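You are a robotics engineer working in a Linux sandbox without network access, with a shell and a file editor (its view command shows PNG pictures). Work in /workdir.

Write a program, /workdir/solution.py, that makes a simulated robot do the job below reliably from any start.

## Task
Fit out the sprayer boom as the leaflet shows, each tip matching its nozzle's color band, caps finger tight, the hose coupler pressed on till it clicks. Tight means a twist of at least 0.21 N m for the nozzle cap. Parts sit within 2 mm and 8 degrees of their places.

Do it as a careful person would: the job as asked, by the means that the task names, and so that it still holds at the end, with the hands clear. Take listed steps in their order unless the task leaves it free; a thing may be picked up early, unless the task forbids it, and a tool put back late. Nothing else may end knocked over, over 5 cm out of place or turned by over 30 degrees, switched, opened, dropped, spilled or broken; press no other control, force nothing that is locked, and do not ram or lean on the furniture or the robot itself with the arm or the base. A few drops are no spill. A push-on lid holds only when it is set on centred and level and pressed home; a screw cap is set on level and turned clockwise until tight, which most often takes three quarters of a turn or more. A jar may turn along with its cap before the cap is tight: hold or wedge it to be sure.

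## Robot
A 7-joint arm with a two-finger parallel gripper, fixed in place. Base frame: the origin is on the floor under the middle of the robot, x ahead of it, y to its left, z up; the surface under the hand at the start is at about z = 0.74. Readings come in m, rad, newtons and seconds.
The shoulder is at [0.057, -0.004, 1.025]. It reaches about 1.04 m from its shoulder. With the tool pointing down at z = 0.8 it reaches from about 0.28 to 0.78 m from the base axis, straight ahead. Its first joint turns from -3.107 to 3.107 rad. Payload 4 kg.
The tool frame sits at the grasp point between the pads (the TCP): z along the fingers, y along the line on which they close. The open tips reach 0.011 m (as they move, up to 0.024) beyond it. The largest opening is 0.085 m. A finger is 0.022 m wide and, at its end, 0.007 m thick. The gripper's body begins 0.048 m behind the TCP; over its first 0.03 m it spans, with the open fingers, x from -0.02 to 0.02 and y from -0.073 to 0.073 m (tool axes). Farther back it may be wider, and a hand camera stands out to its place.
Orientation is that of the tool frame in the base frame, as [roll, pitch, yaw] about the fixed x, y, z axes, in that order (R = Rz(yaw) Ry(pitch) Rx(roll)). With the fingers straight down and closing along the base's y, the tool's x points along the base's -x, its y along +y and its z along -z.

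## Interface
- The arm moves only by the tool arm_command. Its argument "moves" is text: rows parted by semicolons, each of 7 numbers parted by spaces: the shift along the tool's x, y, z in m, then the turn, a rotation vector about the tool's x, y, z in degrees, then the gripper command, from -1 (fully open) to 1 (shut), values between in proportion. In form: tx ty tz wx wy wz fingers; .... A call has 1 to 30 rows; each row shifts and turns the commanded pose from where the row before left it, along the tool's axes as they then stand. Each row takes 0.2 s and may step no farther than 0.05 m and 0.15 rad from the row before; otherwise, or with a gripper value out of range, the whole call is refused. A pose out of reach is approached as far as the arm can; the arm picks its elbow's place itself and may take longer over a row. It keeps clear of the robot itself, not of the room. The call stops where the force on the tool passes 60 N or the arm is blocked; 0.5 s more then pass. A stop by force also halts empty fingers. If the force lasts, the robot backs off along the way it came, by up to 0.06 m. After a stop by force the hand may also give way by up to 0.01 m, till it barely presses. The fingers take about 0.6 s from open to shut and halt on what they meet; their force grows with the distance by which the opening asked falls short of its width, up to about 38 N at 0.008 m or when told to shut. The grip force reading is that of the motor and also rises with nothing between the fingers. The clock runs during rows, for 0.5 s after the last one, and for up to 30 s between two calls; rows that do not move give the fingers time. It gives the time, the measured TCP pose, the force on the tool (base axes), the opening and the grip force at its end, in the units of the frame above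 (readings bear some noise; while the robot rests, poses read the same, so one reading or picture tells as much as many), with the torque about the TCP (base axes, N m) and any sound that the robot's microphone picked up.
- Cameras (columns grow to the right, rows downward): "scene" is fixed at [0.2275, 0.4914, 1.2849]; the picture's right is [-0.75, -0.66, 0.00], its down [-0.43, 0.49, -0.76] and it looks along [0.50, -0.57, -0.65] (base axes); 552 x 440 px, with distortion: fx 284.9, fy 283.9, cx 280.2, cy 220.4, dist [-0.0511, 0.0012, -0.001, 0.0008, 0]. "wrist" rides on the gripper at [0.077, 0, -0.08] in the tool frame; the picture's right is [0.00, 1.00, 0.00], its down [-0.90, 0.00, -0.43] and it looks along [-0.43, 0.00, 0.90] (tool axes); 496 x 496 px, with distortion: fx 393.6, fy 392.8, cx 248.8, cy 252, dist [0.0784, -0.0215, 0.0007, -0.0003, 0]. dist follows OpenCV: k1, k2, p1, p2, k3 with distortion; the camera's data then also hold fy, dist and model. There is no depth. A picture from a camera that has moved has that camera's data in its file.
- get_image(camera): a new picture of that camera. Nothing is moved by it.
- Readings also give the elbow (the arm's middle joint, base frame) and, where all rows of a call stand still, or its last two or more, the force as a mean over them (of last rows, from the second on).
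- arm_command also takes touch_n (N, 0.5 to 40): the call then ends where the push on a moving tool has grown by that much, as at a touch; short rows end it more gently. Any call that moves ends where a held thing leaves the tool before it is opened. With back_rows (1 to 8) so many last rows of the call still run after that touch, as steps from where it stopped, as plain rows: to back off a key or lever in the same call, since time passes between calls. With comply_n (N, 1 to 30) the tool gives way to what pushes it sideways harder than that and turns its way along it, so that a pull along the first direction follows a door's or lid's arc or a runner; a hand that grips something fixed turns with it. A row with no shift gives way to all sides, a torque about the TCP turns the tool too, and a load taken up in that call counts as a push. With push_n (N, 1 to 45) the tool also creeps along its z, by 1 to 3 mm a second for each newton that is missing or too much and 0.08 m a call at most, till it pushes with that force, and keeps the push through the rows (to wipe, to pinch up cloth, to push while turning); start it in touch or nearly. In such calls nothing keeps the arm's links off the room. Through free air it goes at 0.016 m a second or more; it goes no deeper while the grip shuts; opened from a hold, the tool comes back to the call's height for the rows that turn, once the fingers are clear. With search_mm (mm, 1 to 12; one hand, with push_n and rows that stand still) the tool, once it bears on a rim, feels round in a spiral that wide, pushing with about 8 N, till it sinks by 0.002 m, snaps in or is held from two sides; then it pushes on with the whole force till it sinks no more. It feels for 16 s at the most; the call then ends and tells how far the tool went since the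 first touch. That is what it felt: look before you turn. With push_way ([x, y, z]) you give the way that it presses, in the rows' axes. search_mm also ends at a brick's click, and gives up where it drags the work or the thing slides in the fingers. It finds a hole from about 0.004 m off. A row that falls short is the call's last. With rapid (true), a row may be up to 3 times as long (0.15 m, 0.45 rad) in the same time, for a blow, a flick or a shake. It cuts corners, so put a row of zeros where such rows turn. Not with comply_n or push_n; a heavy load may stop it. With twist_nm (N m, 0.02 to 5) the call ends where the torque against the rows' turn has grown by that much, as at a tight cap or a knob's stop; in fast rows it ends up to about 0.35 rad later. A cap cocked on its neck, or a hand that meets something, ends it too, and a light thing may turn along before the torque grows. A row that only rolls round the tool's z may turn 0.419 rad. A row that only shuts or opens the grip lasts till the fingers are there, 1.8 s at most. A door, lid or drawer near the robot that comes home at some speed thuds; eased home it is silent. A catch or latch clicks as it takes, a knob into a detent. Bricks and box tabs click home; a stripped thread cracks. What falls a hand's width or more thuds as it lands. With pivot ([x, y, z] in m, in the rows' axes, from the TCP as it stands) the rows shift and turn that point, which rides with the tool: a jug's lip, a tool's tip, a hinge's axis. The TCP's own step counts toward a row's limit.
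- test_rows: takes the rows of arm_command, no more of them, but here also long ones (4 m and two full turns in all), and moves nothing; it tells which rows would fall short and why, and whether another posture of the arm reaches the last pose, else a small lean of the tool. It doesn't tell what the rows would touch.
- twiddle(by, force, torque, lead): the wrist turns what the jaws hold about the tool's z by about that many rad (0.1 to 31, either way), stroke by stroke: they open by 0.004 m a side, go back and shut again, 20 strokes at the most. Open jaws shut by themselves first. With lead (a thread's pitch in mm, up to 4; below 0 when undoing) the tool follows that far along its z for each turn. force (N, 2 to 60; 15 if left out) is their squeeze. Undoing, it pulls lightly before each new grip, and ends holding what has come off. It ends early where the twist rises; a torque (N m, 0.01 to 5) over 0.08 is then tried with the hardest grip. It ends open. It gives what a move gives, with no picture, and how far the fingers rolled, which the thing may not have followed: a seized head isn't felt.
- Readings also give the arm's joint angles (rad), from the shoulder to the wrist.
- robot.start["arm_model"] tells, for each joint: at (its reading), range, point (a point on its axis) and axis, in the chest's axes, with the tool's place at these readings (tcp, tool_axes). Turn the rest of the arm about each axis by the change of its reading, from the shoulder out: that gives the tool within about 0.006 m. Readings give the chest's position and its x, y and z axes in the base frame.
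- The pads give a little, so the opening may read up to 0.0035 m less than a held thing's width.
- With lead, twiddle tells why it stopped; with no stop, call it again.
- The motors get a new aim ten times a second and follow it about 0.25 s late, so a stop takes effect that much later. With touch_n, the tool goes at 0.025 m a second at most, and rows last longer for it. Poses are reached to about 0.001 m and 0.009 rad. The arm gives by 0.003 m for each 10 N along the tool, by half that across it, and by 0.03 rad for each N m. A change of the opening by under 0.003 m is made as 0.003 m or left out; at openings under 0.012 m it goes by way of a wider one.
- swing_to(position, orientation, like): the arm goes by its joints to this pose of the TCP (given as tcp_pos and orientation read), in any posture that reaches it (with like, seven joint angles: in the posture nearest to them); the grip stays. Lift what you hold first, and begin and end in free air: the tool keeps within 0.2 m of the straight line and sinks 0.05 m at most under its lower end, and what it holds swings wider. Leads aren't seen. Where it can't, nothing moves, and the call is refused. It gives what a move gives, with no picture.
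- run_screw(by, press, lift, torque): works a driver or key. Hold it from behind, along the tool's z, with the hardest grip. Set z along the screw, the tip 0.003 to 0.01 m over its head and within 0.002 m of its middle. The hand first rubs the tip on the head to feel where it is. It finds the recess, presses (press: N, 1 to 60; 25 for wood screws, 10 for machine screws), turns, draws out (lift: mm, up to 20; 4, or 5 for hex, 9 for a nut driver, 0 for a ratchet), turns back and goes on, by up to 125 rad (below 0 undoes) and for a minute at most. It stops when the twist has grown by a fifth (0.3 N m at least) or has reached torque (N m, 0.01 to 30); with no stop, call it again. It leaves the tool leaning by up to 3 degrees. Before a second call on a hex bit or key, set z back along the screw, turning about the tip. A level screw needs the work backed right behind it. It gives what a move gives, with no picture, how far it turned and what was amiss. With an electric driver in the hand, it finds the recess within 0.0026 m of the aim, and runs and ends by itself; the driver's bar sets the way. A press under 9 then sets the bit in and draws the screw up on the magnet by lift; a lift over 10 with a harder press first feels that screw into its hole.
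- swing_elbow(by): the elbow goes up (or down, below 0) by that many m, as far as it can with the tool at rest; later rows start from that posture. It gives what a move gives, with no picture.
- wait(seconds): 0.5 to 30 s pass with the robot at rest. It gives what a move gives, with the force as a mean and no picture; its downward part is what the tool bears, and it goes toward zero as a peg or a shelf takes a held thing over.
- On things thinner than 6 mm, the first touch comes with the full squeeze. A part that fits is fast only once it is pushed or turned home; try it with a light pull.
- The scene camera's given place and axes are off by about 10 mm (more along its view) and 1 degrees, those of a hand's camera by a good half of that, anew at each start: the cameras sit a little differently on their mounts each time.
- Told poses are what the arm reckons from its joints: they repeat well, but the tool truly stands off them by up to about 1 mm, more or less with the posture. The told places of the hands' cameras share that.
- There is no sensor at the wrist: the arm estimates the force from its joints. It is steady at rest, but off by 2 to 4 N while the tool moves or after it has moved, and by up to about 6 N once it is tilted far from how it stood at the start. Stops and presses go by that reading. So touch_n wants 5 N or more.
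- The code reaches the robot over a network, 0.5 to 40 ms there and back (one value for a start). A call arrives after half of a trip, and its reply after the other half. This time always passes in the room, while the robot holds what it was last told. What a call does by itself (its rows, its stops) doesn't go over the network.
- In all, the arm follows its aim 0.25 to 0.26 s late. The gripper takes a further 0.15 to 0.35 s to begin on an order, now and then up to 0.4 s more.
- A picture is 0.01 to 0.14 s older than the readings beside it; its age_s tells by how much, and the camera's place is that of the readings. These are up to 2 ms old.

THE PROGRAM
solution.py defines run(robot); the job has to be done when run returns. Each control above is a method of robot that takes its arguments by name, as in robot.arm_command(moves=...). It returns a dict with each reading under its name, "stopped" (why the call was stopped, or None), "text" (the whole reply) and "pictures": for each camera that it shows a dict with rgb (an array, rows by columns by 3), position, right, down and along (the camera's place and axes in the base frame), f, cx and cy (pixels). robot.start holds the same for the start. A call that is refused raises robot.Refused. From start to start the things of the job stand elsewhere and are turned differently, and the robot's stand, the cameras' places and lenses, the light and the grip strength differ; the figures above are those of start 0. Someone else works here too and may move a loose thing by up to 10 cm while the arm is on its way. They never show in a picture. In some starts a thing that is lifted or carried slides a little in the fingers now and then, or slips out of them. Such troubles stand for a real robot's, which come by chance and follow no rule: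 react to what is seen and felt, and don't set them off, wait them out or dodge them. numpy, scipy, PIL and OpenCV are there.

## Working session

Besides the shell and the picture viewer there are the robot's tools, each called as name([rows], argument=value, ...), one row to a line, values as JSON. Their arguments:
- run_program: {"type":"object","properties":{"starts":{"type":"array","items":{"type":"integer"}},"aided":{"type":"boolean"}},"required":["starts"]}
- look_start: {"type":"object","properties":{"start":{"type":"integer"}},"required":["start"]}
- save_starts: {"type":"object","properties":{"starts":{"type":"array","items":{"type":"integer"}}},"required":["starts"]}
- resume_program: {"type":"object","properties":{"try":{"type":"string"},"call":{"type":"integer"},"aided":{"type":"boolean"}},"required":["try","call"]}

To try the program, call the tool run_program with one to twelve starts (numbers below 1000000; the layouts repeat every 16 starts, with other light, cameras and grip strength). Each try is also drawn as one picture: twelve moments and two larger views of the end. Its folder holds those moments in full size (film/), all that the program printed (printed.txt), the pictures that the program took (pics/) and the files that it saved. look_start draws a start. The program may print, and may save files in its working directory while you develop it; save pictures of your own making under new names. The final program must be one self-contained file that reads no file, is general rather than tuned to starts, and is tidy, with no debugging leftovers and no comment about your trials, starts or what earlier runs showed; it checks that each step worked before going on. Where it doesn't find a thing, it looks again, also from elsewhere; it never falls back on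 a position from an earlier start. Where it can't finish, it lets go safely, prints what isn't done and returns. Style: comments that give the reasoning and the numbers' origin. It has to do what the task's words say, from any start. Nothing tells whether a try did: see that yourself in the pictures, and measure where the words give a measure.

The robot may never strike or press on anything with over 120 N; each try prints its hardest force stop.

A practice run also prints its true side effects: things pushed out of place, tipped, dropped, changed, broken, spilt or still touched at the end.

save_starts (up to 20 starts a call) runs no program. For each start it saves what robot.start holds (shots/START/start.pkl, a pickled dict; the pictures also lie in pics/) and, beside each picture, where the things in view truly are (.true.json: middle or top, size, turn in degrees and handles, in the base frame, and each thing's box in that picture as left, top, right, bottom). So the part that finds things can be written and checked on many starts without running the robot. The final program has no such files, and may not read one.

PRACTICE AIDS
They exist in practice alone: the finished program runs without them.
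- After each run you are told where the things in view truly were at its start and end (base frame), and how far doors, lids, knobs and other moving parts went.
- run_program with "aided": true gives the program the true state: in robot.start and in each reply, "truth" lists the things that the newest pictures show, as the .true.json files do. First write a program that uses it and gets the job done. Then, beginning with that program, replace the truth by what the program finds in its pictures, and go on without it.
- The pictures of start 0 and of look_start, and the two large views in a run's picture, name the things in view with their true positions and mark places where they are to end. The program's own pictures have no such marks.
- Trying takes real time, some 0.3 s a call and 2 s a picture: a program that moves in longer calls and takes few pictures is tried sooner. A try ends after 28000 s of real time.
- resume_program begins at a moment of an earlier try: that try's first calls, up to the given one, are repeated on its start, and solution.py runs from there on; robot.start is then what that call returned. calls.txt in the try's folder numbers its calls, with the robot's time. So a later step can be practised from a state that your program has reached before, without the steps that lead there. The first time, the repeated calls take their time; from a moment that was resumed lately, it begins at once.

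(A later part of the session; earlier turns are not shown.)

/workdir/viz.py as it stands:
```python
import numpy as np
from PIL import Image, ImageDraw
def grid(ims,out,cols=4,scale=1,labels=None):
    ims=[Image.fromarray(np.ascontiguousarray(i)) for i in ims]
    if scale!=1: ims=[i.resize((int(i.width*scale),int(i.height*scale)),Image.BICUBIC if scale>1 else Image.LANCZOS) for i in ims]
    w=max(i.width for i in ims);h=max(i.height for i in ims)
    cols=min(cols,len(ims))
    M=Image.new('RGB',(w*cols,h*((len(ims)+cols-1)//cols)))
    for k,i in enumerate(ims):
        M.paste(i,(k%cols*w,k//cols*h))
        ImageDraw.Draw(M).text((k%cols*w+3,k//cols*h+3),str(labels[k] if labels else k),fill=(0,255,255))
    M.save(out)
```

```bash
cd /workdir && cat src/70_job*
```

```text
# --------------------------------------------------------------------- job

# Heights of a part's foot over the rim of its nozzle or the top of the inlet:
# where it is centred, still clear of the seat; where it is set on; where it is
# home. Cap and coupler are then pushed on lightly; a washer is left to drop in.
Heights = collections.namedtuple("Heights", "clear set_on home push")
HEIGHTS = {shape: Heights(*np.array(heights) * MM) for shape, heights in {
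    STRAINER: (-24.5, -27, -38, 0.3), WASHER: (0.6, 0, -6, 0), CAP: (2, -8, -12.3, 3), COUPLER: (3, -17, -19, 3),
    **{tip: (0.5, -2.2, -2.2, 0.3) for tip in TIPS.values()}}.items()}
THREAD = 3.2 * TURN       # from setting a cap on till it is tight
THREAD_PITCH = 1.5 * MM
STALL = 18 * DEG          # the hand runs on by up to this much before a stop takes effect
TIGHT = 0.4               # N m: the 0.21 asked, with room for the error of the reading
PRESS = 54                # N: over the 45 that a push fit may take, under the arm's stop at 60
WEAK_FIT = 0.36           # half hidden or in shade, a part at its place still fits with 0.45 or more
LEAST_STEP = 3.2 * MM     # the fingers may leave out a change of under 3 mm
MOST_TRIES = 10


class Step:
    """A part to be put on a seat."""

    def __init__(self, shape, seat):
        self.shape, self.seat, self.heights = shape, seat, HEIGHTS[shape]
        self.part = Body(shape, seat.at(self.heights.home))
        self.stance = None    # set while a part may be on the seat
        self.turned = 0.0     # how far a cap has been screwed on
        self.tries = 0

    def __str__(self):
        return f"the {self.shape.name} on the {self.seat.shape.name}"


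class Fitter(Scout):
    """Puts the parts on the boom, checks each, and mends what went wrong."""

    def __init__(self, robot):
        super().__init__(robot)
        self.planner = None
        self.steps = []
        self.lost = {}        # for a shape, where a part of it was last known to be

    # ---- taking and letting go

    @property
    def held(self):
        return self.grip.part.carried(self.arm.p, self.arm.axes)

    @property
    def squashed(self):
        return self.grip and self.grip.part.shape is WASHER and self.arm.opening < self.grip.width - 2 * MM

    def relocate(self, body, view, span, others):
        """Shifts a body level to where one picture shows it. Returns whether it shows."""
        def likeness(trial):
            edges = fit([trial], [view], [2, 2, 0, 0, 0, 5 * body.lying], others=others)
            # Under the hand a lying strainer mirrors only wood, so its outline has to do.
            return edges * max(painted(trial, [view], others), 0.8 * (body.shape is STRAINER and body.lying))

        trials = [body.carried(), body.carried()]
        seek(trials[1], [view], span, others=others)
        quality, trial = max(((likeness(trial), trial) for trial in trials), key=lambda entry: entry[0])
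        note("  relocate", len(KEPT) - 1, body.shape.name, quality, (trial.p - body.p) / MM)
        # Less proof is needed that it has stayed than that it has moved.
        shows = quality > (WEAK_FIT if apart(trial.p, body.p) < MM else GOOD_FIT)
        if shows:
            body.p, body.axes = trial.p, trial.axes
        return shows

    def take(self, stance):
        arm, bench, grip, part = self.arm, self.bench, stance.grip, stance.body
        arm.width = stance.opening
        self.travel(*stance.pose(HOVER))
        if not self.relocate(part, self.snap(), 6 * MM, bench.near(part.p, [part])):
            self.planner.failed.append(stance.pose())
            self.miss(part, "is not where it was seen")
        if not arm.settle(*stance.pose(), grip.point, 0.4 * MM):
            self.planner.failed.append(stance.pose())
            raise Trouble(f"the fingers met something on the way to the {part.shape.name}")
        if stance.lift:       # to get round a thin part, the pads have to rest on the top
            arm.move(arm.aim_p - (stance.lift + 0.5 * MM) * UP)
        inside = part.carried(-arm.axes.T @ arm.p, arm.axes.T)
        # About 20 N hold a light part; what is turned or pressed needs the full 38 N.
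        # The pads give a little, and a washer that no peg backs squashes by 5 mm.
        soft = part.shape is WASHER and not bench.on_peg(part)
        arm.set_opening(grip.least_width - (9 if soft or part.shape in (CAP, COUPLER) else 4) * MM)
        note("  opening", arm.opening / MM, arm.reading["finger_force"], inside.p / MM - grip.part.p / MM)
        if not (arm.holds() and grip.least_width - (7 if soft else 3.5) * MM < arm.opening < grip.width + 1.5 * MM):
            arm.set_opening(stance.opening)
            self.planner.failed.append(stance.pose())
            self.miss(part, "is not between the pads")
        if soft and stance.lift:      # it lies level with the fingertips, wherever the top truly is
            up = arm.axes[2]
            inside.p += ((hand_points(grip.width) @ up).min() - inside.p @ up + part.p[2] - part.bottom) * up
        grip.shut_on(inside)
        self.grip = grip
        bench.loose.remove(part)
        if not self.rise():
            raise Trouble(f"the {part.shape.name} did not come up")

    def miss(self, part, why):
        self.bench.loose = [other for other in self.bench.loose if other is not part]
        self.lost[part.shape] = part.middle
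        raise Trouble(f"the {part.shape.name} {why}")

    def rise(self):
        arm = self.arm
        return arm.move(*arm.within_reach(arm.aim_p + HOVER * UP, arm.aim_axes), step=12 * MM)

    def let_go(self, opening):
        """Opens at once, so that the part leaves both pads together. A squashed
        washer springs back slowly, so there the fingers ease off step by step."""
        steps = np.arange(self.arm.width, self.grip.width, LEAST_STEP) + LEAST_STEP if self.squashed else []
        for width in [*steps, opening]:
            self.arm.set_opening(width)
        self.grip = None
        self.rise()

    def set_aside(self, transfer):
        take, give = transfer.take, transfer.give
        note(" detour", take.grip.pitch / DEG, take.grip.point[0], take.cost, give.cost, give.body.p, give.body.axis)
        self.take(take)
        self.travel(*give.pose(HOVER))
        self.arm.feel_to(*give.pose())
        self.let_go(give.opening)
        if give.body.lying:   # it may have rolled or tipped over
            self.search(give.body.shape, give.body.middle)
        else:
            self.bench.loose.append(give.body)

    def put_down(self):
        """Puts the held part on a free spot, by feel, since its place in the fingers is in doubt."""
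        arm, stance = self.arm, self.planner.put_away(self.grip)
        with contextlib.suppress(Trouble):
            if stance:
                self.travel(*stance.pose(HOVER))
        if arm.holds():
            arm.feel_to(at_height(arm.aim_p, self.bench.table))

    def free_hand(self, step):
        """After a mishap: puts down what is held, or notes where it fell."""
        arm = self.arm
        if self.grip:
            if arm.holds():
                self.put_down()
            self.lost[step.shape] = self.held.middle
            if apart(self.held.middle, step.seat.p) > 0.04:
                step.stance = None
        self.let_go(arm.opening + 10 * MM if self.grip else arm.width)

    # ---- fitting

    def fetch(self, step):
        """Takes a part for a step, and returns the stance in which it is to be set on."""
        bench, shape, seat = self.bench, step.shape, step.seat
        if shape in self.lost or not bench.parts(shape):
            self.search(shape, self.lost.pop(shape, seat.p))
        goal = Body(shape, seat.at(step.heights.set_on))
        for detours in itertools.count():
            parts = [part for part in bench.parts(shape) if not bench.on_peg(part)] or bench.parts(shape)
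            if not parts:
                step.tries += MOST_TRIES // 3       # a few searches of the whole bench are enough
                raise Trouble(f"no {shape.name} is to be seen")
            transfer = cheapest(self.planner.direct(part, goal, seat) for part in parts)
            cramped = transfer.take.cost if transfer else np.inf
            # A part that is upside down takes two quarter turns, and one more move if it is cramped.
            detour = cramped > 3 and detours < 3 and cheapest(self.planner.detour(part, goal, seat) for part in parts)
            if detour and detour.take.cost < cramped - 2:
                self.set_aside(detour)
            elif transfer:
                note(f"{step}", "cost", transfer.cost, "pitch", round(transfer.take.grip.pitch / DEG), "off", transfer.take.grip.point[0], transfer.take.body.p, transfer.take.cost, transfer.give.cost, "lift", transfer.give.lift / MM, "slope", round(np.arcsin(min(1, transfer.give.body.axis[2])) / DEG))
                self.take(transfer.take)
                return transfer.give
            else:
                self.miss(parts[0], "lies where it cannot be taken")

    def set_on(self, step):
        """Carries the held part over its seat, checks both from there, centres
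        the part and lowers it by feel."""
        arm, stance, seat = self.arm, step.stance, step.seat
        self.travel(*stance.pose(HOVER))
        view, part, seen = self.snap(), self.held, seat.carried()
        stash("over", self, seat)
        part.shape = SHADED.get(part.shape, part.shape)
        if self.squashed:
            part.squash(arm.axes[:, 1], arm.opening / (2 * WASHER.radius))
        quality = fit([part], [view], [1, 1, 0, 0, 0, 0], frame=arm.axes)
        slide = (part.p - self.held.p) @ arm.axes
        note("  held", quality, slide / MM)
        if quality < WEAK_FIT or np.linalg.norm(slide) > 1.5 * MM:
            # If a part never looks right against this background, feeling has to do.
            if step.tries <= MOST_TRIES // 2:
                raise Trouble(f"the {step.shape.name} has slid in the fingers")
        elif self.squashed:   # its depth in the fingers is known, so one picture tells its place
            self.grip.part.p[0] += slide[0]
        self.relocate(seen, view, 0, [part, *self.bench.fitted_on(seat)])
        if apart(seen.p, seat.p) < 1.5 * MM:      # this picture and the survey are about equally good
            stance.body.p = at_height((seen.p + seat.p) / 2, stance.body.p[2])
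        way, washer = step.heights.clear - step.heights.set_on, step.shape is WASHER
        # A washer has no taper to lead it in, and under 1 mm of play.
        centred = arm.settle(*stance.pose(way), self.grip.point, (0.1 if washer else 0.25) * MM)
        if centred and not washer:
            arm.move(arm.aim_p - (way + step.heights.push) * UP, step=way / 5, touch_n=12)
        note("  set", centred, (self.held.p - stance.body.p - stance.lift * UP) / MM, arm.force)
        if not (centred and arm.holds() and self.held.p[2] < stance.body.p[2] + stance.lift + 4 * MM):
            if step.shape is CAP:
                self.bench.fitted.remove(self.bench.fitted_on(seat)[-1])        # the tip is checked anew
            raise Trouble(f"the {step.shape.name} did not go onto its seat")

    def sits(self, step, views):
        """Whether the pictures show the part level and at home."""
        part = step.part.carried()
        quality = fit([part], views, [1, 1, 0, 0, 0, 0], others=[step.seat, *self.bench.fitted_on(step.seat)])
        note("  sits", len(KEPT) - 1, len(views), quality, (part.p - step.part.p) / MM)
        stash("seated", self, step.seat, step.part)
        return quality > GOOD_FIT and apart(part.p, step.part.p) < 1.5 * MM

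    def nudge(self, step):
        """Closes the fingers to a part's width over its seat, along two lines
        that cross. A part that has caught on the rim then drops in."""
        arm, grip = self.arm, step.stance.grip
        stances = [step.stance, *filter(None, self.planner.stances(grip, step.stance.body, True, step.seat))]
        for stance in min(itertools.product(stances, stances), key=lambda pair: (
                pair[0].cost + pair[1].cost - 10 * abs(np.sin(pair[0].heading - pair[1].heading)))):
            self.straddle(stance)
            arm.set_opening(grip.width + 2 * MM)
            self.let_go(grip.width + 12 * MM)

    def straddle(self, stance):
        """Sets the fingers, wide apart, just over a seat."""
        self.arm.width = stance.grip.width + 25 * MM
        self.travel(*stance.pose(HOVER))
        self.arm.settle(*stance.pose(0.8 * MM), stance.grip.point)

    def clear_seat(self, step):
        """Shuts the fingers over a seat and takes off what stands askew there.
        Returns whether they met a part that a light pull does not move."""
        arm, stance = self.arm, step.stance
        self.straddle(stance)
        # For cap and coupler the pads are beside the seat, which they must not grip.
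        arm.set_opening(stance.grip.width - 5 * MM if step.shape in (CAP, COUPLER) else 0)
        note("  fish", arm.opening / MM)
        met = arm.holds()
        if met and arm.move(arm.aim_p + 10 * MM * UP, step=2 * MM, touch_n=12):
            self.grip, step.stance = stance.grip, None
            raise Trouble(f"the {step.shape.name} stood askew")
        self.let_go(stance.opening)
        return met

    def start_over(self, step):
        step.stance = None
        self.miss(step.part, "is not on its seat")

    def look_at_seat(self, step):
        return self.look_round(step.seat.p, 0.17, -10 * DEG)

    def check_seated(self, step):
        """For a strainer, washer or tip, which drop home by their weight."""
        self.travel(*step.stance.pose(HOVER))
        if self.sits(step, [self.snap()]) or self.sits(step, self.look_at_seat(step)):
            return
        self.nudge(step)
        note("TROUBLE nudged")
        if self.sits(step, self.look_at_seat(step)):
            return
        self.clear_seat(step)
        # Nothing stands over the rim now: a part that shows in the bore is in.
        if painted(step.part, self.look_at_seat(step), [step.seat]) < 0.7:
            self.start_over(step)

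    def twist(self, step, run):
        """Turns the cap along a run of stances, and goes back with open fingers.
        Returns the angle turned, or None if the fingers found no cap."""
        arm, first = self.arm, run[0]
        cap, opening = first.body, arm.width
        if not arm.on_aim():      # shutting off centre on a fixed thing would wrench it
            arm.aim_here()
            if not arm.settle(*first.pose(), first.grip.point):
                raise Trouble("the fingers met something beside the cap")
        start = arm.roll(cap.p, heading_and_lean(arm.axes)[0])
        arm.set_opening(first.grip.width - 12 * MM)
        if arm.reading["stopped"] or abs(arm.opening - first.grip.width) > 3.5 * MM:
            note("  no cap", arm.opening / MM)
            arm.set_opening(opening)
            return None
        # The hand bears down by 1 mm, about 3 N, and follows the thread.
        arm.follow([stance.pose((stance.heading - first.heading) / TURN * THREAD_PITCH - MM) for stance in run],
                   twist_nm=TIGHT)
        angle = start - arm.roll(cap.p, heading_and_lean(arm.axes)[0])
        arm.set_opening(opening)
        step.turned += angle
        note("  turns", step.turned / TURN, round(angle / DEG))
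        cap.p = step.seat.at(max(step.heights.home, step.heights.set_on - step.turned / TURN * THREAD_PITCH))
        arm.follow([stance.pose() for stance in run[int(abs(angle) / HEADING_STEP)::-1] + [first]])
        return angle

    def tighten(self, step):
        """Screws the cap down. Noise in the torque reading now and then stops a
        free stroke, so only three strokes in a row that stall at once count."""
        arm = self.arm
        run = self.planner.stroke(step.stance.body, step.seat)
        note("  stroke", run[0].grip.pitch / DEG, len(run))
        arm.width = min(stance.opening for stance in run)
        self.travel(*run[0].pose(HOVER))
        found, stalls = arm.settle(*run[0].pose(), run[0].grip.point), 0
        while found and stalls < 3 and step.turned < THREAD + TURN:
            angle = self.twist(step, run)
            found = angle is not None
            stalls = stalls + 1 if found and angle < STALL else 0
        if stalls == 3 and step.turned > THREAD - TURN:
            self.rise()
            return
        if stalls == 3:       # tight a whole turn early, the cap is cocked and is backed off
            arm.follow([stance.pose() for stance in run + run[-1:]])
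            for _ in range(int((step.turned + TURN / 3) / HEADING_STEP / (len(run) - 1)) + 1):
                self.twist(step, run[::-1])
        self.rise()
        # A cap that is fast a whole turn past the thread's end has let the pads
        # slip, which takes twice the twist asked.
        if not (self.clear_seat(step) and step.turned >= THREAD + TURN):
            self.start_over(step)

    def press_home(self, step):
        """Presses the coupler straight down till it clicks."""
        arm = self.arm
        if not self.grip:
            if self.clear_seat(step) and arm.clicked:
                return
            self.start_over(step)
        for _ in range(16):
            if not arm.clicked:
                arm.bear(PRESS)
                note("  press", (self.held.p - step.part.p) / MM, arm.force, arm.reading.get("heard"))
        for _ in range(8):
            arm.bear(0)
        note("  eased", (self.held.p - step.part.p) / MM, arm.force, arm.reading.get("heard"))
        if not arm.clicked:
            raise Trouble("the coupler did not click")
        self.let_go(step.stance.opening)

    def do(self, step):
        if not step.stance:
            step.stance, step.turned = self.fetch(step), 0.0
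            self.arm.clicked = False
            self.set_on(step)
            if step.shape is not COUPLER:
                self.let_go(step.stance.opening)
        {CAP: self.tighten, COUPLER: self.press_home}.get(step.shape, self.check_seated)(step)
        self.lost.pop(step.shape, None)
        self.bench.fitted.append(step.part)

    def undone(self):
        return [step for step in self.steps if step.part not in self.bench.fitted]

    def fit_out(self):
        self.survey()
        self.planner = Planner(self.arm, self.bench, self.mount)
        # The leaflet's order: the red nozzle, then the other two together, then the coupler.
        self.steps = [Step(shape or TIPS[colour], self.bench.nozzles[colour])
                      for colours in (["red"], ["blue", "yellow"])
                      for shape in (STRAINER, WASHER, None, CAP) for colour in colours]
        self.steps.append(Step(COUPLER, self.bench.inlet))
        while self.undone():
            step = self.undone()[0]
            step.tries += 1
            self.unwind()
            try:
                self.do(step)
            except Trouble as trouble:
                note("TROUBLE", trouble)
                self.free_hand(step)
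                if step.tries >= MOST_TRIES:
                    raise
                print(f"Trying again, since {trouble}.")

    def stand_back(self):
        """Takes the hand well clear of the work."""
        self.rise()
        with contextlib.suppress(Trouble):
            if self.planner:
                self.look(self.bench.at(0, 0, RIM_HEIGHT), 0.36, bearing(self.bench.outward), -35 * DEG)


def run(robot):
    fitter = Fitter(robot)
    try:
        fitter.fit_out()
        print("The boom is fitted out.")
    except (Trouble, robot.Refused) as trouble:
        print(f"Giving up, since {trouble}. Not done: {', '.join(map(str, fitter.undone())) or 'the whole job'}.")
    fitter.stand_back()
```

```bash
cd /workdir && cat src/65_scout* dbg.py exp_w20.py exp_w19.py
```

```text
# ----------------------------------------------------------------- looking

WOOD = np.array([0.72, 0.62, 0.485])      # the table's colour, by which the pictures are balanced


class Scout:
    """Moves the hand about the bench and finds things with its camera."""

    def __init__(self, robot):
        self.robot, self.arm = robot, Arm(robot)
        self.mount = Mount.told(robot.start["pictures"]["wrist"], self.arm.p, self.arm.axes)
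        self.bench = None
        self.grip = None      # set while a part is held
        # A second look comes from elsewhere, past any glare or thing in the way.
        self.veers = itertools.cycle(np.array([0, 30, -30]) * DEG)
        self.pitches = itertools.cycle(np.array([0, -12]) * DEG)

    def snap(self):
        reading = self.robot.get_image(camera="wrist")
        keep(self, reading)
        return View(reading["pictures"]["wrist"], self.mount, self.arm.p, self.arm.axes, self.arm.opening)

    def travel(self, p, axes):
        """Goes up, across at the lowest height that is clear, and down. Loose
        parts may stand anywhere, so all the table counts as a strainer high."""
        arm, bench = self.arm, self.bench
        blocks = np.vstack([bench.blocks(), block(bench.middle, bench.table + STRAINER.height, radius=2)])
        points = hand_points(max(arm.width, round(arm.opening, 3)))
        if self.grip:
            part = self.grip.part
            points = np.vstack([points, [part.at(height) + part.axes @ direction(angle) * radius
                                         for radius, height in part.shape.section for angle in range(6)]])
        for height in np.arange(max(arm.aim_p[2], p[2]), 1.3, 0.015):
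            corners = [(arm.aim_p, arm.aim_axes), (at_height(arm.aim_p, height), arm.aim_axes),
                       (at_height(p, height), axes), (p, axes)]
            legs = [[arm.within_reach(*pose) for pose in arm.line(a, b) + [b]] for a, b in zip(corners, corners[1:])]
            if all(bench.clearance(q + points @ turned.T, blocks) > 15 * MM for q, turned in legs[1]):
                if not arm.follow(sum(legs, [])):
                    raise Trouble(f"a move ended early ({arm.reading['stopped']})")
                if not arm.on_aim():
                    arm.aim_here()
                return
        raise Trouble("there is no clear way")

    def unwind(self):
        """A wrist that has passed through straight and bends the other way lacks
        the range that the plans count on, so it is swung back. Leaning the hand
        outward first straightens the wrist, which keeps the swing narrow."""
        arm = self.arm
        azimuth = arm.azimuth(arm.p)
        for lean in (25 * DEG, 50 * DEG):
            if arm.reading["joint angles"][5] < -0.3:
                axes = pitched(azimuth, -lean)
                with contextlib.suppress(Trouble, self.robot.Refused):
                    self.travel(arm.perch(azimuth) + 0.2 * (axes[:, 2] + UP), axes)
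                    arm.elbow_up(azimuth)

    def look(self, target, distance, heading, pitch):
        """A picture of a place, from the nearest pose to the wished one that is
        easy and clear; None if there is no such pose."""
        arm = self.arm
        blocks, points = self.bench.blocks(), hand_points(arm.width)
        outward = turn(2 * DEG * np.cross(direction(arm.azimuth(target)), UP))
        changes = itertools.product((0, 20, -20, 45, -45, 90, -90), (0, -10, 10, -20, 20), (0, 0.03, 0.07))
        for veer, nod, back in sorted(changes, key=lambda change: np.abs(change) @ [1 / 30, 1 / 10, 1 / 0.03]):
            axes = pitched(heading + veer * DEG, pitch + nod * DEG)
            sight = self.mount.place + (distance + back) * self.mount.axes[:, 2]
            for _ in range(20):
                if arm.stretch(target - axes @ sight, axes) > 0.95:
                    axes = outward @ axes
            p = target - axes @ sight
            if arm.ease(p, axes) > 0.3 and self.bench.clearance(p + points @ axes.T, blocks) > 18 * MM:
                self.travel(p, axes)
                return self.snap()
        return None

    def tour(self, sights, distance, pitch, opening=70 * MM):
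        """Pictures of several (target, heading) pairs."""
        self.arm.width = opening
        return list(filter(None, (self.look(target, distance, heading, pitch) for target, heading in sights)))

    def look_round(self, target, distance, pitch):
        azimuth = self.arm.azimuth(target) + next(self.veers)
        return self.tour([(target, azimuth + side * 110 * DEG) for side in (-1, 0, 1)], distance, pitch)

    def face_boom(self):
        """Finds the boom's plate in the scene picture and swings the arm toward it."""
        arm = self.arm
        arm.move(at_height(arm.p, 1.1))
        for aside in (0, 0.7, -0.7, 0):       # the arm itself may hide the plate
            picture = self.robot.get_image(camera="scene")["pictures"]["scene"]
            view = View(picture, Mount.told(picture))
            score, middle, heading = spot_plate([view], arm.shoulder, 0.95, 5 * MM, np.arange(0, 180, 3) * DEG)
            arm.elbow_up(arm.azimuth(middle) if score > GREEN_PLATE else aside)
            if score > GREEN_PLATE:
                return middle, heading
        raise Trouble("the boom is not to be seen")

    def place_bench(self, views, span):
        """Corrects the plate's place by up to `span`, and finds the leaflet behind it."""
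        headings = self.bench.heading + np.arange(-8, 8.1, 0.5) * DEG
        _, middle, heading = spot_plate(views, self.bench.middle, span, 2.5 * MM, headings)
        self.bench = Bench(middle, heading, self.arm.shoulder)
        self.bench.find_leaflet(views)

    def overview(self, veer):
        """Pictures along the boom and along the table before it."""
        for _ in range(2):
            bench, ahead = self.bench, bearing(self.bench.outward) + veer
            far = self.tour([(bench.at(along, 0.03), ahead) for along in np.linspace(-0.35, 0.35, 6)], 0.32, -25 * DEG)
            near = self.tour([(bench.at(along, -0.17), ahead - 2 * along) for along in np.linspace(0.36, -0.36, 7)],
                             0.3, 0)
            if not near:
                raise Trouble("the bench is out of reach")
            # Most of what the pictures show above the fingers is wood.
            self.mount.gains = WOOD / np.median([view.rgb[:300:4, ::4] for view in far + near], axis=(0, 1, 2))
            # The scene camera sees a far plate at a flat angle, which makes 0.1 m of its 1 or 2 degrees.
            self.place_bench(far + near, 0.2)
            if apart(self.bench.middle, bench.middle) < 0.06:
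                break
        return far, near

    def measure_boom(self, veer):
        """Looks over the bench, then closely at the boom, with the hand turned
        by `veer`. Returns the pictures if they showed the boom and the pads,
        by which the hand's camera is corrected."""
        self.bench = Bench(*self.face_boom(), self.arm.shoulder)
        far, near = self.overview(veer)
        ahead = bearing(self.bench.outward) + veer
        rounds = ((-110, (-0.9, 0, 0.9)), (0, (0.75, -0.75)), (110, (-0.9, 0, 0.9)))
        close = self.tour([(self.bench.at(along * NOZZLE_SPACING, 0, RIM_HEIGHT - 0.02), ahead + side * DEG)
                           for side, alongs in rounds for along in alongs], 0.2, 10 * DEG, opening=50 * MM)
        pad_views = near[::2] + close[::3]
        seek_pads(self.mount, pad_views)
        pads = fit([], pad_views, [0] * 6, reaches=(5, 3, 2, 1.5), mount=self.mount)
        note("pads", pads)
        self.place_bench(far + near, 0.03)
        stash("plate", self)
        if pads < GOOD_FIT or not self.bench.find_boom(close):
            return []
        self.bench.find_leaflet(far + near)
        return far + near + close

    def survey(self):
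        """Finds the boom, the leaflet, the rack and the parts."""
        told = self.mount
        for veer in (0, 20, -20):
            self.mount = Mount(told.place, told.axes)
            views = self.measure_boom(veer * DEG)
            if views:
                for shape, count in STOCK.items():
                    self.bench.find(shape, count, views, self.bench.grid(), [90, 0] if shape is COUPLER else [90])
                stash("survey", self)
                return
        raise Trouble("the nozzles are not to be seen")

    def search(self, shape, place):
        """Looks for one more part of a shape: round a place (a part is moved by
        up to 0.1 m), farther round it (a part may roll), then all over the bench."""
        bench = self.bench
        place = at_height(place, bench.table)
        azimuth, ahead = self.arm.azimuth(place), bearing(bench.outward)
        ring = [(place + 0.14 * direction(azimuth + k * 60 * DEG), azimuth) for k in range(6)]
        rows = [(bench.at(side * along, behind), ahead + side * 50 * DEG)
                for side, behind in ((1, 0.05), (-1, -0.12), (1, -0.26)) for along in np.linspace(-0.45, 0.45, 7)]
        pitch = next(self.pitches)
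        views = self.look_round(place, 0.27, pitch)
        for sights, span in (([], 0.16), (ring, 0.3), (rows, None)):
            views += self.tour(sights, 0.27, pitch)
            grid = table_grid(place, (span, span), 3 * MM, bench.table) if span else bench.grid()
            if self.spot(shape, views, grid, leaning=bool(sights)):
                # Close pictures tell a part from a look-alike, and show where it has come to rest.
                middle = bench.loose.pop().middle
                close = self.look_round(middle, 0.2, 0)
                if self.spot(shape, close, table_grid(middle, (0.05, 0.05), 3 * MM, bench.table), leaning=True):
                    stash("found", self, bench.loose[-1])
                    return
                views += close

    def spot(self, shape, views, grid, leaning):
        """Finds one more part as it rests on a flat top, or else `leaning` on something."""
        bench, count = self.bench, len(self.bench.parts(shape)) + 1
        return (bench.find(shape, count, views, grid, [90, -90, LYING_SLOPE[shape]])
                or leaning and bench.find(shape, count, views, grid, range(-70, 71, 20), most_spots=3))


import os, pickle, time
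np.set_printoptions(suppress=True, precision=4, linewidth=220)
NOTES, KEPT, STASH, T0 = [], [], [], time.time()
LIVE = not os.path.exists('src')
def note(*a):
    s = " ".join(f"{x:.3f}" if isinstance(x, (float, np.floating)) else str(x) for x in a)
    NOTES.append(s)
    if LIVE:
        with open('log.txt', 'a') as f: print(s, file=f)
def plain(b): return b and (b.shape.name, b.p.copy(), b.axis.copy())
def state(F):
    B = F.bench
    return dict(mount=(F.mount.place, F.mount.axes, F.mount.gains), held=F.grip and plain(F.grip.part), wall=time.time() - T0, cpu=time.process_time(), t=F.arm.reading['t'],
                bench=B and dict(middle=B.middle, outward=B.outward, nozzles={k: plain(v) for k, v in B.nozzles.items()}, inlet=plain(B.inlet), leaflet=B.leaflet, rack=B.rack,
                                 loose=[plain(b) for b in B.loose], fitted=[plain(b) for b in B.fitted]))
def dump():
    if LIVE: pickle.dump((KEPT, STASH), open('kept.pkl', 'wb'))
def keep(F, r):
    import inspect
    KEPT.append(dict(cam={k: v for k, v in r['pictures']['wrist'].items() if k != 'rgb'}, p=F.arm.p, axes=F.arm.axes, opening=F.arm.opening, truth=r.get('truth'), keys=list(r),
                     q=F.arm.reading['joint angles'], who=[f.function for f in inspect.stack(0)[2:6]], **state(F)))
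    dump()
def stash(tag, F, *more):
    STASH.append(dict(tag=tag, n=len(KEPT), more=[plain(m) if isinstance(m, Body) else m for m in more], **state(F))); dump()
def print(*a, file=None):
    import builtins
    if file or not LIVE: builtins.print(*a, file=file)
    else: note("PRINT", *a)

def run(robot):
    F = Fitter(robot); F.survey(); arm, B = F.arm, F.bench; F.planner = P = Planner(arm, B, F.mount)
    rng = np.random.default_rng(); part = None
    def truth(p, d=0.03):
        F.snap(); T = [t for t in KEPT[-1]["truth"] if "washer" in t["name"] and apart(np.array(t["centre"]), p) < d and abs(t["centre"][2] - .769) > .002]
        return min(T, key=lambda t: apart(np.array(t["centre"]), p), default=None)
    spots = P.free_spots()
    for n, (pitch, off) in enumerate(rng.permutation(CASES * 2)):
        spot = spots[n % min(2, len(spots))]; res = "ok"; z = o = 0
        try:
            F.unwind()
            if not part:
                pegged = [w for w in B.parts(WASHER) if B.on_peg(w)]
                if not pegged: break
                t = P.transfer(pegged[0], [Body(WASHER, spots[-1])]); res = "peg"; F.set_aside(t); part = t.give.body; res = "ok"
            opts = []
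            for side in (-1, 1):
                g = Grip(part, side * pitch * DEG, side * off * MM)
                take, give = cheapest(P.stances(g, part)), cheapest(P.stances(g, Body(WASHER, spot), True, None, [part]))
                if take and give: opts.append(Transfer(take.cost + give.cost, take, give))
            t = cheapest(opts)
            if not t: note("CG", pitch, off, "noplan"); continue
            F.take(t.take); o = arm.opening / MM
            F.travel(*t.give.pose(HOVER + 0.05)); w = truth(F.held.p); z = w and (round((w["centre"][2] - F.held.middle[2]) / MM, 1), w["tilt"])
            F.travel(*t.give.pose(8 * MM)); arm.feel_to(*t.give.pose(MM)); F.let_go(t.give.opening); part = t.give.body; B.loose.append(part)
            note("CG", pitch, off, res, round(o, 1), z); continue
        except Trouble as e: note("CG", pitch, off, "FAIL", res, round(o, 1), str(e)[:60])
        P.failed.clear()
        if F.grip and arm.holds(): F.put_down()
        F.grip = None; arm.set_opening(0.07); F.rise(); B.loose = [b for b in B.loose if b is not part]
        F.look(at_height(arm.p, B.table), 0.33, arm.azimuth(arm.p), -15 * DEG); w = truth(spot, 0.2); part = None
        if w and w["centre"][2] < .743 and B.beside(np.array([w["centre"]]), B.blocks()).min() > 0.04: part = Body(WASHER, at_height(np.array(w["centre"]), B.table)); B.loose.append(part)
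    F.travel(at_height(F.arm.shoulder + 0.4 * direction(1.5), 1.1), hand_axes(1.5))
CASES = [(0, 0), (15, 7.5), (15, 9.3), (30, 7.5), (30, 9.3), (45, 7.5), (45, 9.3)]

RNG = np.random.default_rng()
_fetch = Fitter.fetch
def fetch(F, step):
    B = F.bench
    if step.shape is WASHER and SOFT and B.parts(WASHER) and WASHER not in F.lost and all(map(B.on_peg, B.parts(WASHER))):
        t = cheapest(F.planner.transfer(part, [Body(WASHER, B.inlet.p)], B.inlet) for part in B.parts(WASHER))
        F.take(t.take); F.travel(*t.give.pose(HOVER)); F.arm.settle(*t.give.pose(0.3 * MM), t.give.grip.point)
        _let_go(F, t.give.opening); B.loose.append(t.give.body)
    return _fetch(F, step)
Fitter.fetch = fetch
_let_go = Fitter.let_go
def let_go(F, opening):
    g, arm = F.grip, F.arm
    if not (g and F.held.middle[2] > F.bench.table + 0.07 and min(apart(n.p, F.held.p) for n in F.bench.nozzles.values()) < 0.01): return _let_go(F, opening)
    if g.part.shape is STRAINER:
        if OFF: arm.settle(arm.p + OFF * MM * direction(RNG.uniform(0, 7)) + 0.3 * MM * UP, arm.aim_axes, g.point, 0.25 * MM)
        return _let_go(F, opening)
    seat = min(F.bench.nozzles.values(), key=lambda n: apart(n.p, F.held.p)); c = np.round(seat.p, 2) * [1, 1, 0] + [0, 0, .8]
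    def look():
        F.snap(); T = [t for t in KEPT[-1]["truth"] or [] if apart(np.array(t["centre"]), c) < 0.03]
        return [next((t for t in T if n in t["name"]), None) for n in ("washer", "strainer")]
    pos = lambda t: t and str(((t["centre"] - c) / MM).round().astype(int).tolist()).replace(" ", "") + f"t{t['tilt']}"
    a = look(); stash("release", F, seat, F.held, np.zeros(3), "soft"); o = arm.opening
    v = next(VS)
    if v == "F": arm.set_opening(18.3 * MM); F.grip = None
    _let_go(F, opening)
    b = look()
    d = [int((y["yaw"] - x["yaw"] + 180) % 360 - 180) if x and y else None for x, y in zip(a, b)]
    note("NOZ", f"{v} o{o / MM:.1f}", pos(a[0]), pos(b[0]), str(d).replace(" ", ""))
Fitter.let_go = let_go
Fitter.undone = lambda F: [s for s in F.steps if s.part not in F.bench.fitted and s.shape in (STRAINER, WASHER) and s.tries < 3]
Fitter.check_seated = lambda F, step: None
Fitter.stand_back = lambda F: F.travel(at_height(F.arm.shoulder + 0.4 * direction(1.5), 1.1), hand_axes(1.5))
SOFT, OFF, GAP = 1, 0, 0.3
VS = itertools.cycle(RNG.permutation(list("EF")))
```

```bash
cd /workdir && ls runs | grep ^079; for d in $(ls runs | grep ^079); do grep -B4 -A2 STOP runs/$d/log.txt | cut -c1-260 | sed "s/^/$d: /"; done | head -60; cat t52.py t37.py data.py
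```

```text
079_start801
079_start803
079_start811
079_start813
079_start815
079_start801: CG 45.000 9.300 ok 12.500 (np.float64(0.9), 1)
079_start801:   relocate 26 washer 0.917 [-0.7777  0.5362  0.    ]
079_start801:    settle 1 [ 0.1809 -0.1665  0.0964]
079_start801:   opening 12.500 25.200 [-0.845  -0.2423  1.737 ]
079_start801:   STOP stopped in row 2: the force on the tool passed its limit at 60 N (the readings are from after the stop); the commanded pose is now the measured one  stops so far: 1, the hardest at 60 N stopped in row 2: the force on the tool passed its limit at 60 N (t
079_start801: CG 30.000 7.500 ok 12.500 (np.float64(1.0), 1)
079_start801:   relocate 28 washer 0.955 [ 0.7657 -0.1623  0.    ]
079_start801: --
079_start801: CG 45.000 7.500 ok 12.500 (np.float64(0.7), 0)
079_start801:   relocate 48 washer 1.000 [ 1.3781 -0.2327  0.    ]
079_start801:    settle 1 [-0.015   0.3837  0.0443]
079_start801:   opening 12.500 27.100 [-0.6927  0.0228  0.7589]
079_start801:   STOP stopped in row 2: the force on the tool passed its limit at 60 N (the readings are from after the stop); the commanded pose is now the measured one  stops so far: 2, the hardest at 60 N stopped in row 2: the force on the tool passed its limit at 60 N (t
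079_start801: CG 15.000 9.300 ok 12.500 (np.float64(0.7), 0)
079_start801:   STOP None  stops so far: 2, the hardest at 60 N [ 0.0888 -0.0381  1.0988] [ 1.6 -0.1 -0.1] [-0.367, -0.731, -0.031, 2.082, 0.096, 1.742, 0.508]
079_start803: CG 30.000 9.300 ok 13.200 (np.float64(-0.5), 0)
079_start803:   relocate 30 washer 0.965 [-1.0827 -0.3035  0.    ]
079_start803:    settle 1 [-0.1685 -0.2051  0.2939]
079_start803:   opening 12.700 17.100 [-0.3618 -0.1067 -0.2492]
079_start803:   STOP stopped in row 13: the held thing left the tool; the commanded pose is now the measured one  heard: thud stopped in row 13: the held thing left the tool; the commanded pose is now the measured one [0.6138 0.016  0.8691] [-0.6  0.  -0.3] [-0.035, 0.6, -0
079_start803: CG 15.000 9.300 FAIL ok 12.700 a move ended early (stopped in row 13: the held thing left t
079_start803:  detour -0.000 0.000 0.026 0.233 [0.5402 0.1899 0.7409] [0. 0. 1.]
079_start803:   relocate 33 washer 0.875 [0.0668 0.175  0.    ]
079_start803:    settle 3 [-0.3032  0.2072  0.0748]
079_start803:   opening 17.300 13.400 [-0.0933 -0.3636 -0.0765]
079_start803:   STOP stopped in row 8: the held thing left the tool; the commanded pose is now the measured one  stopped in row 8: the held thing left the tool; the commanded pose is now the measured one [0.5401 0.19   0.8418] [-0.7  0.1 -0.6] [0.269, 0.707, -0.176, 1.546, 
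079_start803: CG 30.000 7.500 FAIL peg 0 a move ended early (stopped in row 8: the held thing left th
079_start803:   relocate 36 washer 0.968 [ 0.2612 -0.8807  0.    ]
079_start815: CG 15.000 9.300 ok 12.900 (np.float64(0.1), 0)
079_start815:   relocate 48 washer 0.982 [1.6224 0.2901 0.    ]
079_start815:    settle 2 [0.094  0.325  0.3742]
079_start815:   opening 12.900 18.400 [-0.505  -0.5903  0.839 ]
079_start815:   STOP stopped in row 2: the force on the tool passed its limit at 60 N (the readings are from after the stop); the commanded pose is now the measured one  stops so far: 1, the hardest at 60 N stopped in row 2: the force on the tool passed its limit at 60 N (t
079_start815: CG 15.000 7.500 ok 12.900 (np.float64(0.8), 0)
from data import *
out=[]
for n in sorted(os.listdir('runs')):
    try: r=Run(n)
    except Exception: continue
    seen=[]
    for s in r.stash:
        if s['tag']=='found' and s['more'][0] and s['more'][0][0]=='washer':
            try: B=bench_of(s)
            except Exception: continue
            b=body(s['more'][0])
            if B.on_peg(b) or any(apart(b.p,q)<.03 for q in seen): continue
            seen.append(b.p);d=b.middle-B.middle
            lf=((b.middle-B.leaflet[0])@turn(UP*B.leaflet[1]))[:2] if B.leaflet else np.zeros(2)
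            out.append((n,s,b));print(n[:3]+'/'+n[9:],*[int(x/MM) for x in (d@direction(B.heading),d@B.outward,d[2])],'t',int(angle_between(UP,b.axis)/DEG),'r',int(apart(b.p,SHOULDER)/MM),'lf',int(lf[1]/MM) if abs(lf[0])<.23 else '-',end=' | ')
pickle.dump([(n,s) for n,s,b in out],open('W.pkl','wb'))
from data import *
r=Run('061_start1001')
for i,shape,slope in ((79,STRAINER,-90),(65,STRAINER,-90),(79,COUPLER,-90),(65,STRAINER,7),(72,COUPLER,0)):
    B=bench_of(r.kept[i]);w=B.parts(WASHER)[0];B.loose.remove(w);P=Planner(fake_arm(),B,r.mount);seat=B.nozzles['yellow']
    w=Body(shape,w.p,direction(bearing(w.axis),slope*DEG));w.p[2]+=B.table-w.bottom
    goal=Body(shape,seat.at(HEIGHTS[shape].set_on));out=[]
    for n in range(4):
        B.loose.append(w);t=time.time()
        if P.direct(w,goal,seat): out.append('direct');break
        d=P.detour(w,goal,seat);B.loose.remove(w)
        if not d: out.append(None);break
        w=d.give.body;out.append((str(w.axis),round(float(d.cost),1),round(time.time()-t)))
        if .8<w.axis[2]<.99: w=Body(shape,at_height(w.middle,B.table))
    print(i,shape.name,slope,out)
import pickle,glob,os,json,time,sys,types
from main import *
import main
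from viz import grid
from PIL import Image
np.set_printoptions(suppress=True,precision=2,linewidth=200)
SH={'nozzle strainer':STRAINER,'sealing washer':WASHER,'nozzle cap':CAP,'hose coupler':COUPLER,**{f'{c} spray tip':TIPS[c] for c in COLOURS}}
NAME={s.name:s for s in [*SH.values(),*NOZZLES.values(),INLET]}
def body(b): return b and Body(NAME[b[0]],b[1],b[2])
SHOULDER=np.array([.057,-.004,1.025])
class Run:
    def __init__(s,name):
        s.dir='runs/'+name;s.kept,s.stash=pickle.load(open(s.dir+'/kept.pkl','rb'))
        s.files=sorted(glob.glob(s.dir+'/pics/*_wrist.png'),key=lambda f:int(os.path.basename(f).split('_')[0]));s.files=s.files[len(s.files)-len(s.kept):] if len(s.files)>len(s.kept) else s.files
        m=(s.stash or s.kept)[-1]['mount'];s.mount=Mount(*m[:2]);s.mount.gains=m[2]
    def view(s,i,mount=None):
        k=s.kept[i];return View(dict(k['cam'],rgb=np.array(Image.open(s.files[i]).convert('RGB'))),mount or s.mount,k['p'],k['axes'],k['opening'])
    def truth(s,idx): return list({(t['name'],tuple(np.round(t['centre'],2))):t for i in idx for t in s.kept[i]['truth'] or []}.values())
def bench_of(st):
    d=st['bench'];B=Bench(d['middle'],bearing(d['outward'])+np.pi/2,SHOULDER);B.middle=d['middle']
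    B.nozzles={k:body(v) for k,v in d['nozzles'].items()};B.inlet=body(d['inlet']);B.leaflet=d['leaflet'];B.rack=d['rack']
    B.loose=[body(b) for b in d['loose']];B.fitted=[body(b) for b in d['fitted']]
    if B.inlet: B.model_boom()
    return B
def fake_arm():
    return Arm(types.SimpleNamespace(start=pickle.load(open('shots/0/start.pkl','rb'))))
def crop(v,bodies,half=None,size=300,others=(),gam=1,dots=True):
    b=bodies[0];c3=b.at(b.shape.section[:,1].min()/2+b.shape.section[:,1].max()/2);c=v.project(c3[None])[0]
    half=(half or 30*MM)*v.focal[0]/np.linalg.norm(c3-v.eye);k=size/2/half
    g=np.stack(np.meshgrid(np.arange(size),np.arange(size)),-1)/k+c-half
    im=np.ascontiguousarray((255*(np.clip(v.sample(g,how=cv2.INTER_CUBIC),0,255)/255)**gam).astype(np.uint8))
    for b,col in zip(bodies if dots else [],[(0,255,255),(255,0,255),(0,255,0),(255,255,0)]):
        P,T,pa=b.outline(v.eye,others);P=b.p+P@b.axes.T
        for u in (v.project(P[v.sees(P)])-c+half)*k: cv2.circle(im,tuple(int(round(x)) for x in u),1 if size>250 else 0,col,-1)
    return im
from builtins import print
```

```bash
cd /workdir && grep -h "force on the tool passed" runs/079_start801/log.txt runs/079_start815/log.txt | sed -E 's/.*limit at 60 N \(t//' ; grep -n -iE "60 N|force" runs/079_start801/calls.txt | head -5 | cut -c1-300; head -3 runs/079_start801/calls.txt | cut -c1-200; wc -l runs/079_start801/calls.txt; grep -E "opening|CG|STOP" runs/079_start801/log.txt | cut -c1-70 | tr '\n' '|' | cut -c1-2500
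```

```text
he readings are from after the stop); the com [ 0.0482 -0.487   0.7696] [1.31 0.58 2.74] [-2.1, 0.778, -0.33, 2.068, -1.403, 0.213, 2.37]
he readings are from after the stop); the com [ 0.0904 -0.5746  0.7674] [ 1.42 -0.1   1.21] [-1.337, 0.82, 0.291, 1.681, -0.497, 0.45, 0.419]
he readings are from after the stop); the com [ 0.531  -0.0281  0.7699] [-1.75  0.74  3.04] [-0.257, 0.693, -0.271, 2.037, 0.819, 0.232, -0.775]
1 1.2 s arm_command
2 1.2 s get_image
3 10.0 s swing_to
294 runs/079_start801/calls.txt
  opening 17.200 22.200 [-0.0223 -0.0229 -0.0385]|  opening 12.900 23.800 [-0.6329 -0.1129  0.8585]|CG 15.000 9.300 ok 12.500 (np.float64(0.6), 0)|  opening 12.500 27.000 [-0.9406  0.3793  0.8354]|CG 45.000 9.300 ok 12.500 (np.float64(0.9), 1)|  opening 12.500 25.200 [-0.845  -0.2423  1.737 ]|  STOP stopped in row 2: the force on the tool passed its limit at 60 |CG 30.000 7.500 ok 12.500 (np.float64(1.0), 1)|  opening 12.900 23.700 [-1.2393 -0.0563  0.9542]|CG 45.000 9.300 ok 12.900 (np.float64(1.2), 1)|  opening 12.500 26.400 [-0.0187 -0.054   0.4782]|CG 30.000 9.300 ok 12.500 (np.float64(1.3), 1)|  opening 12.900 25.100 [-0.1948  0.2925  0.2613]|CG 0.000 0.000 ok 12.900 (np.float64(0.4), 0)|  opening 12.900 24.900 [-1.2602 -0.2633  1.2763]|CG 45.000 7.500 ok 12.900 (np.float64(0.8), 1)|  opening 12.900 24.200 [-0.571   0.0459  0.9479]|CG 15.000 7.500 ok 12.500 (np.float64(0.2), 0)|  opening 12.500 25.500 [-0.3779  0.1662  1.0033]|CG 15.000 7.500 ok 12.500 (np.float64(0.4), 0)|  opening 12.500 23.900 [-0.2564 -0.3371  0.2592]|CG 0.000 0.000 ok 12.500 (np.float64(0.4), 0)|  opening 12.900 26.100 [-1.0642 -0.013   0.6993]|CG 30.000 9.300 ok 12.900 (np.float64(0.5), 1)|  opening 12.900 24.000 [-1.2602 -0.1041  1.2587]|CG 30.000 7.500 ok 12.900 (np.float64(0.0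), 2)|  opening 12.900 25.300 [-1.5292 -0.3384  1.66  ]|CG 45.000 7.500 ok 12.500 (np.float64(0.7), 0)|  opening 12.500 27.100 [-0.6927  0.0228  0.7589]|  STOP stopped in row 2: the force on the tool passed its limit at 60 |CG 15.000 9.300 ok 12.500 (np.float64(0.7), 0)|  STOP None  stops so far: 2, the hardest at 60 N [ 0.0888 -0.0381  1.|
```

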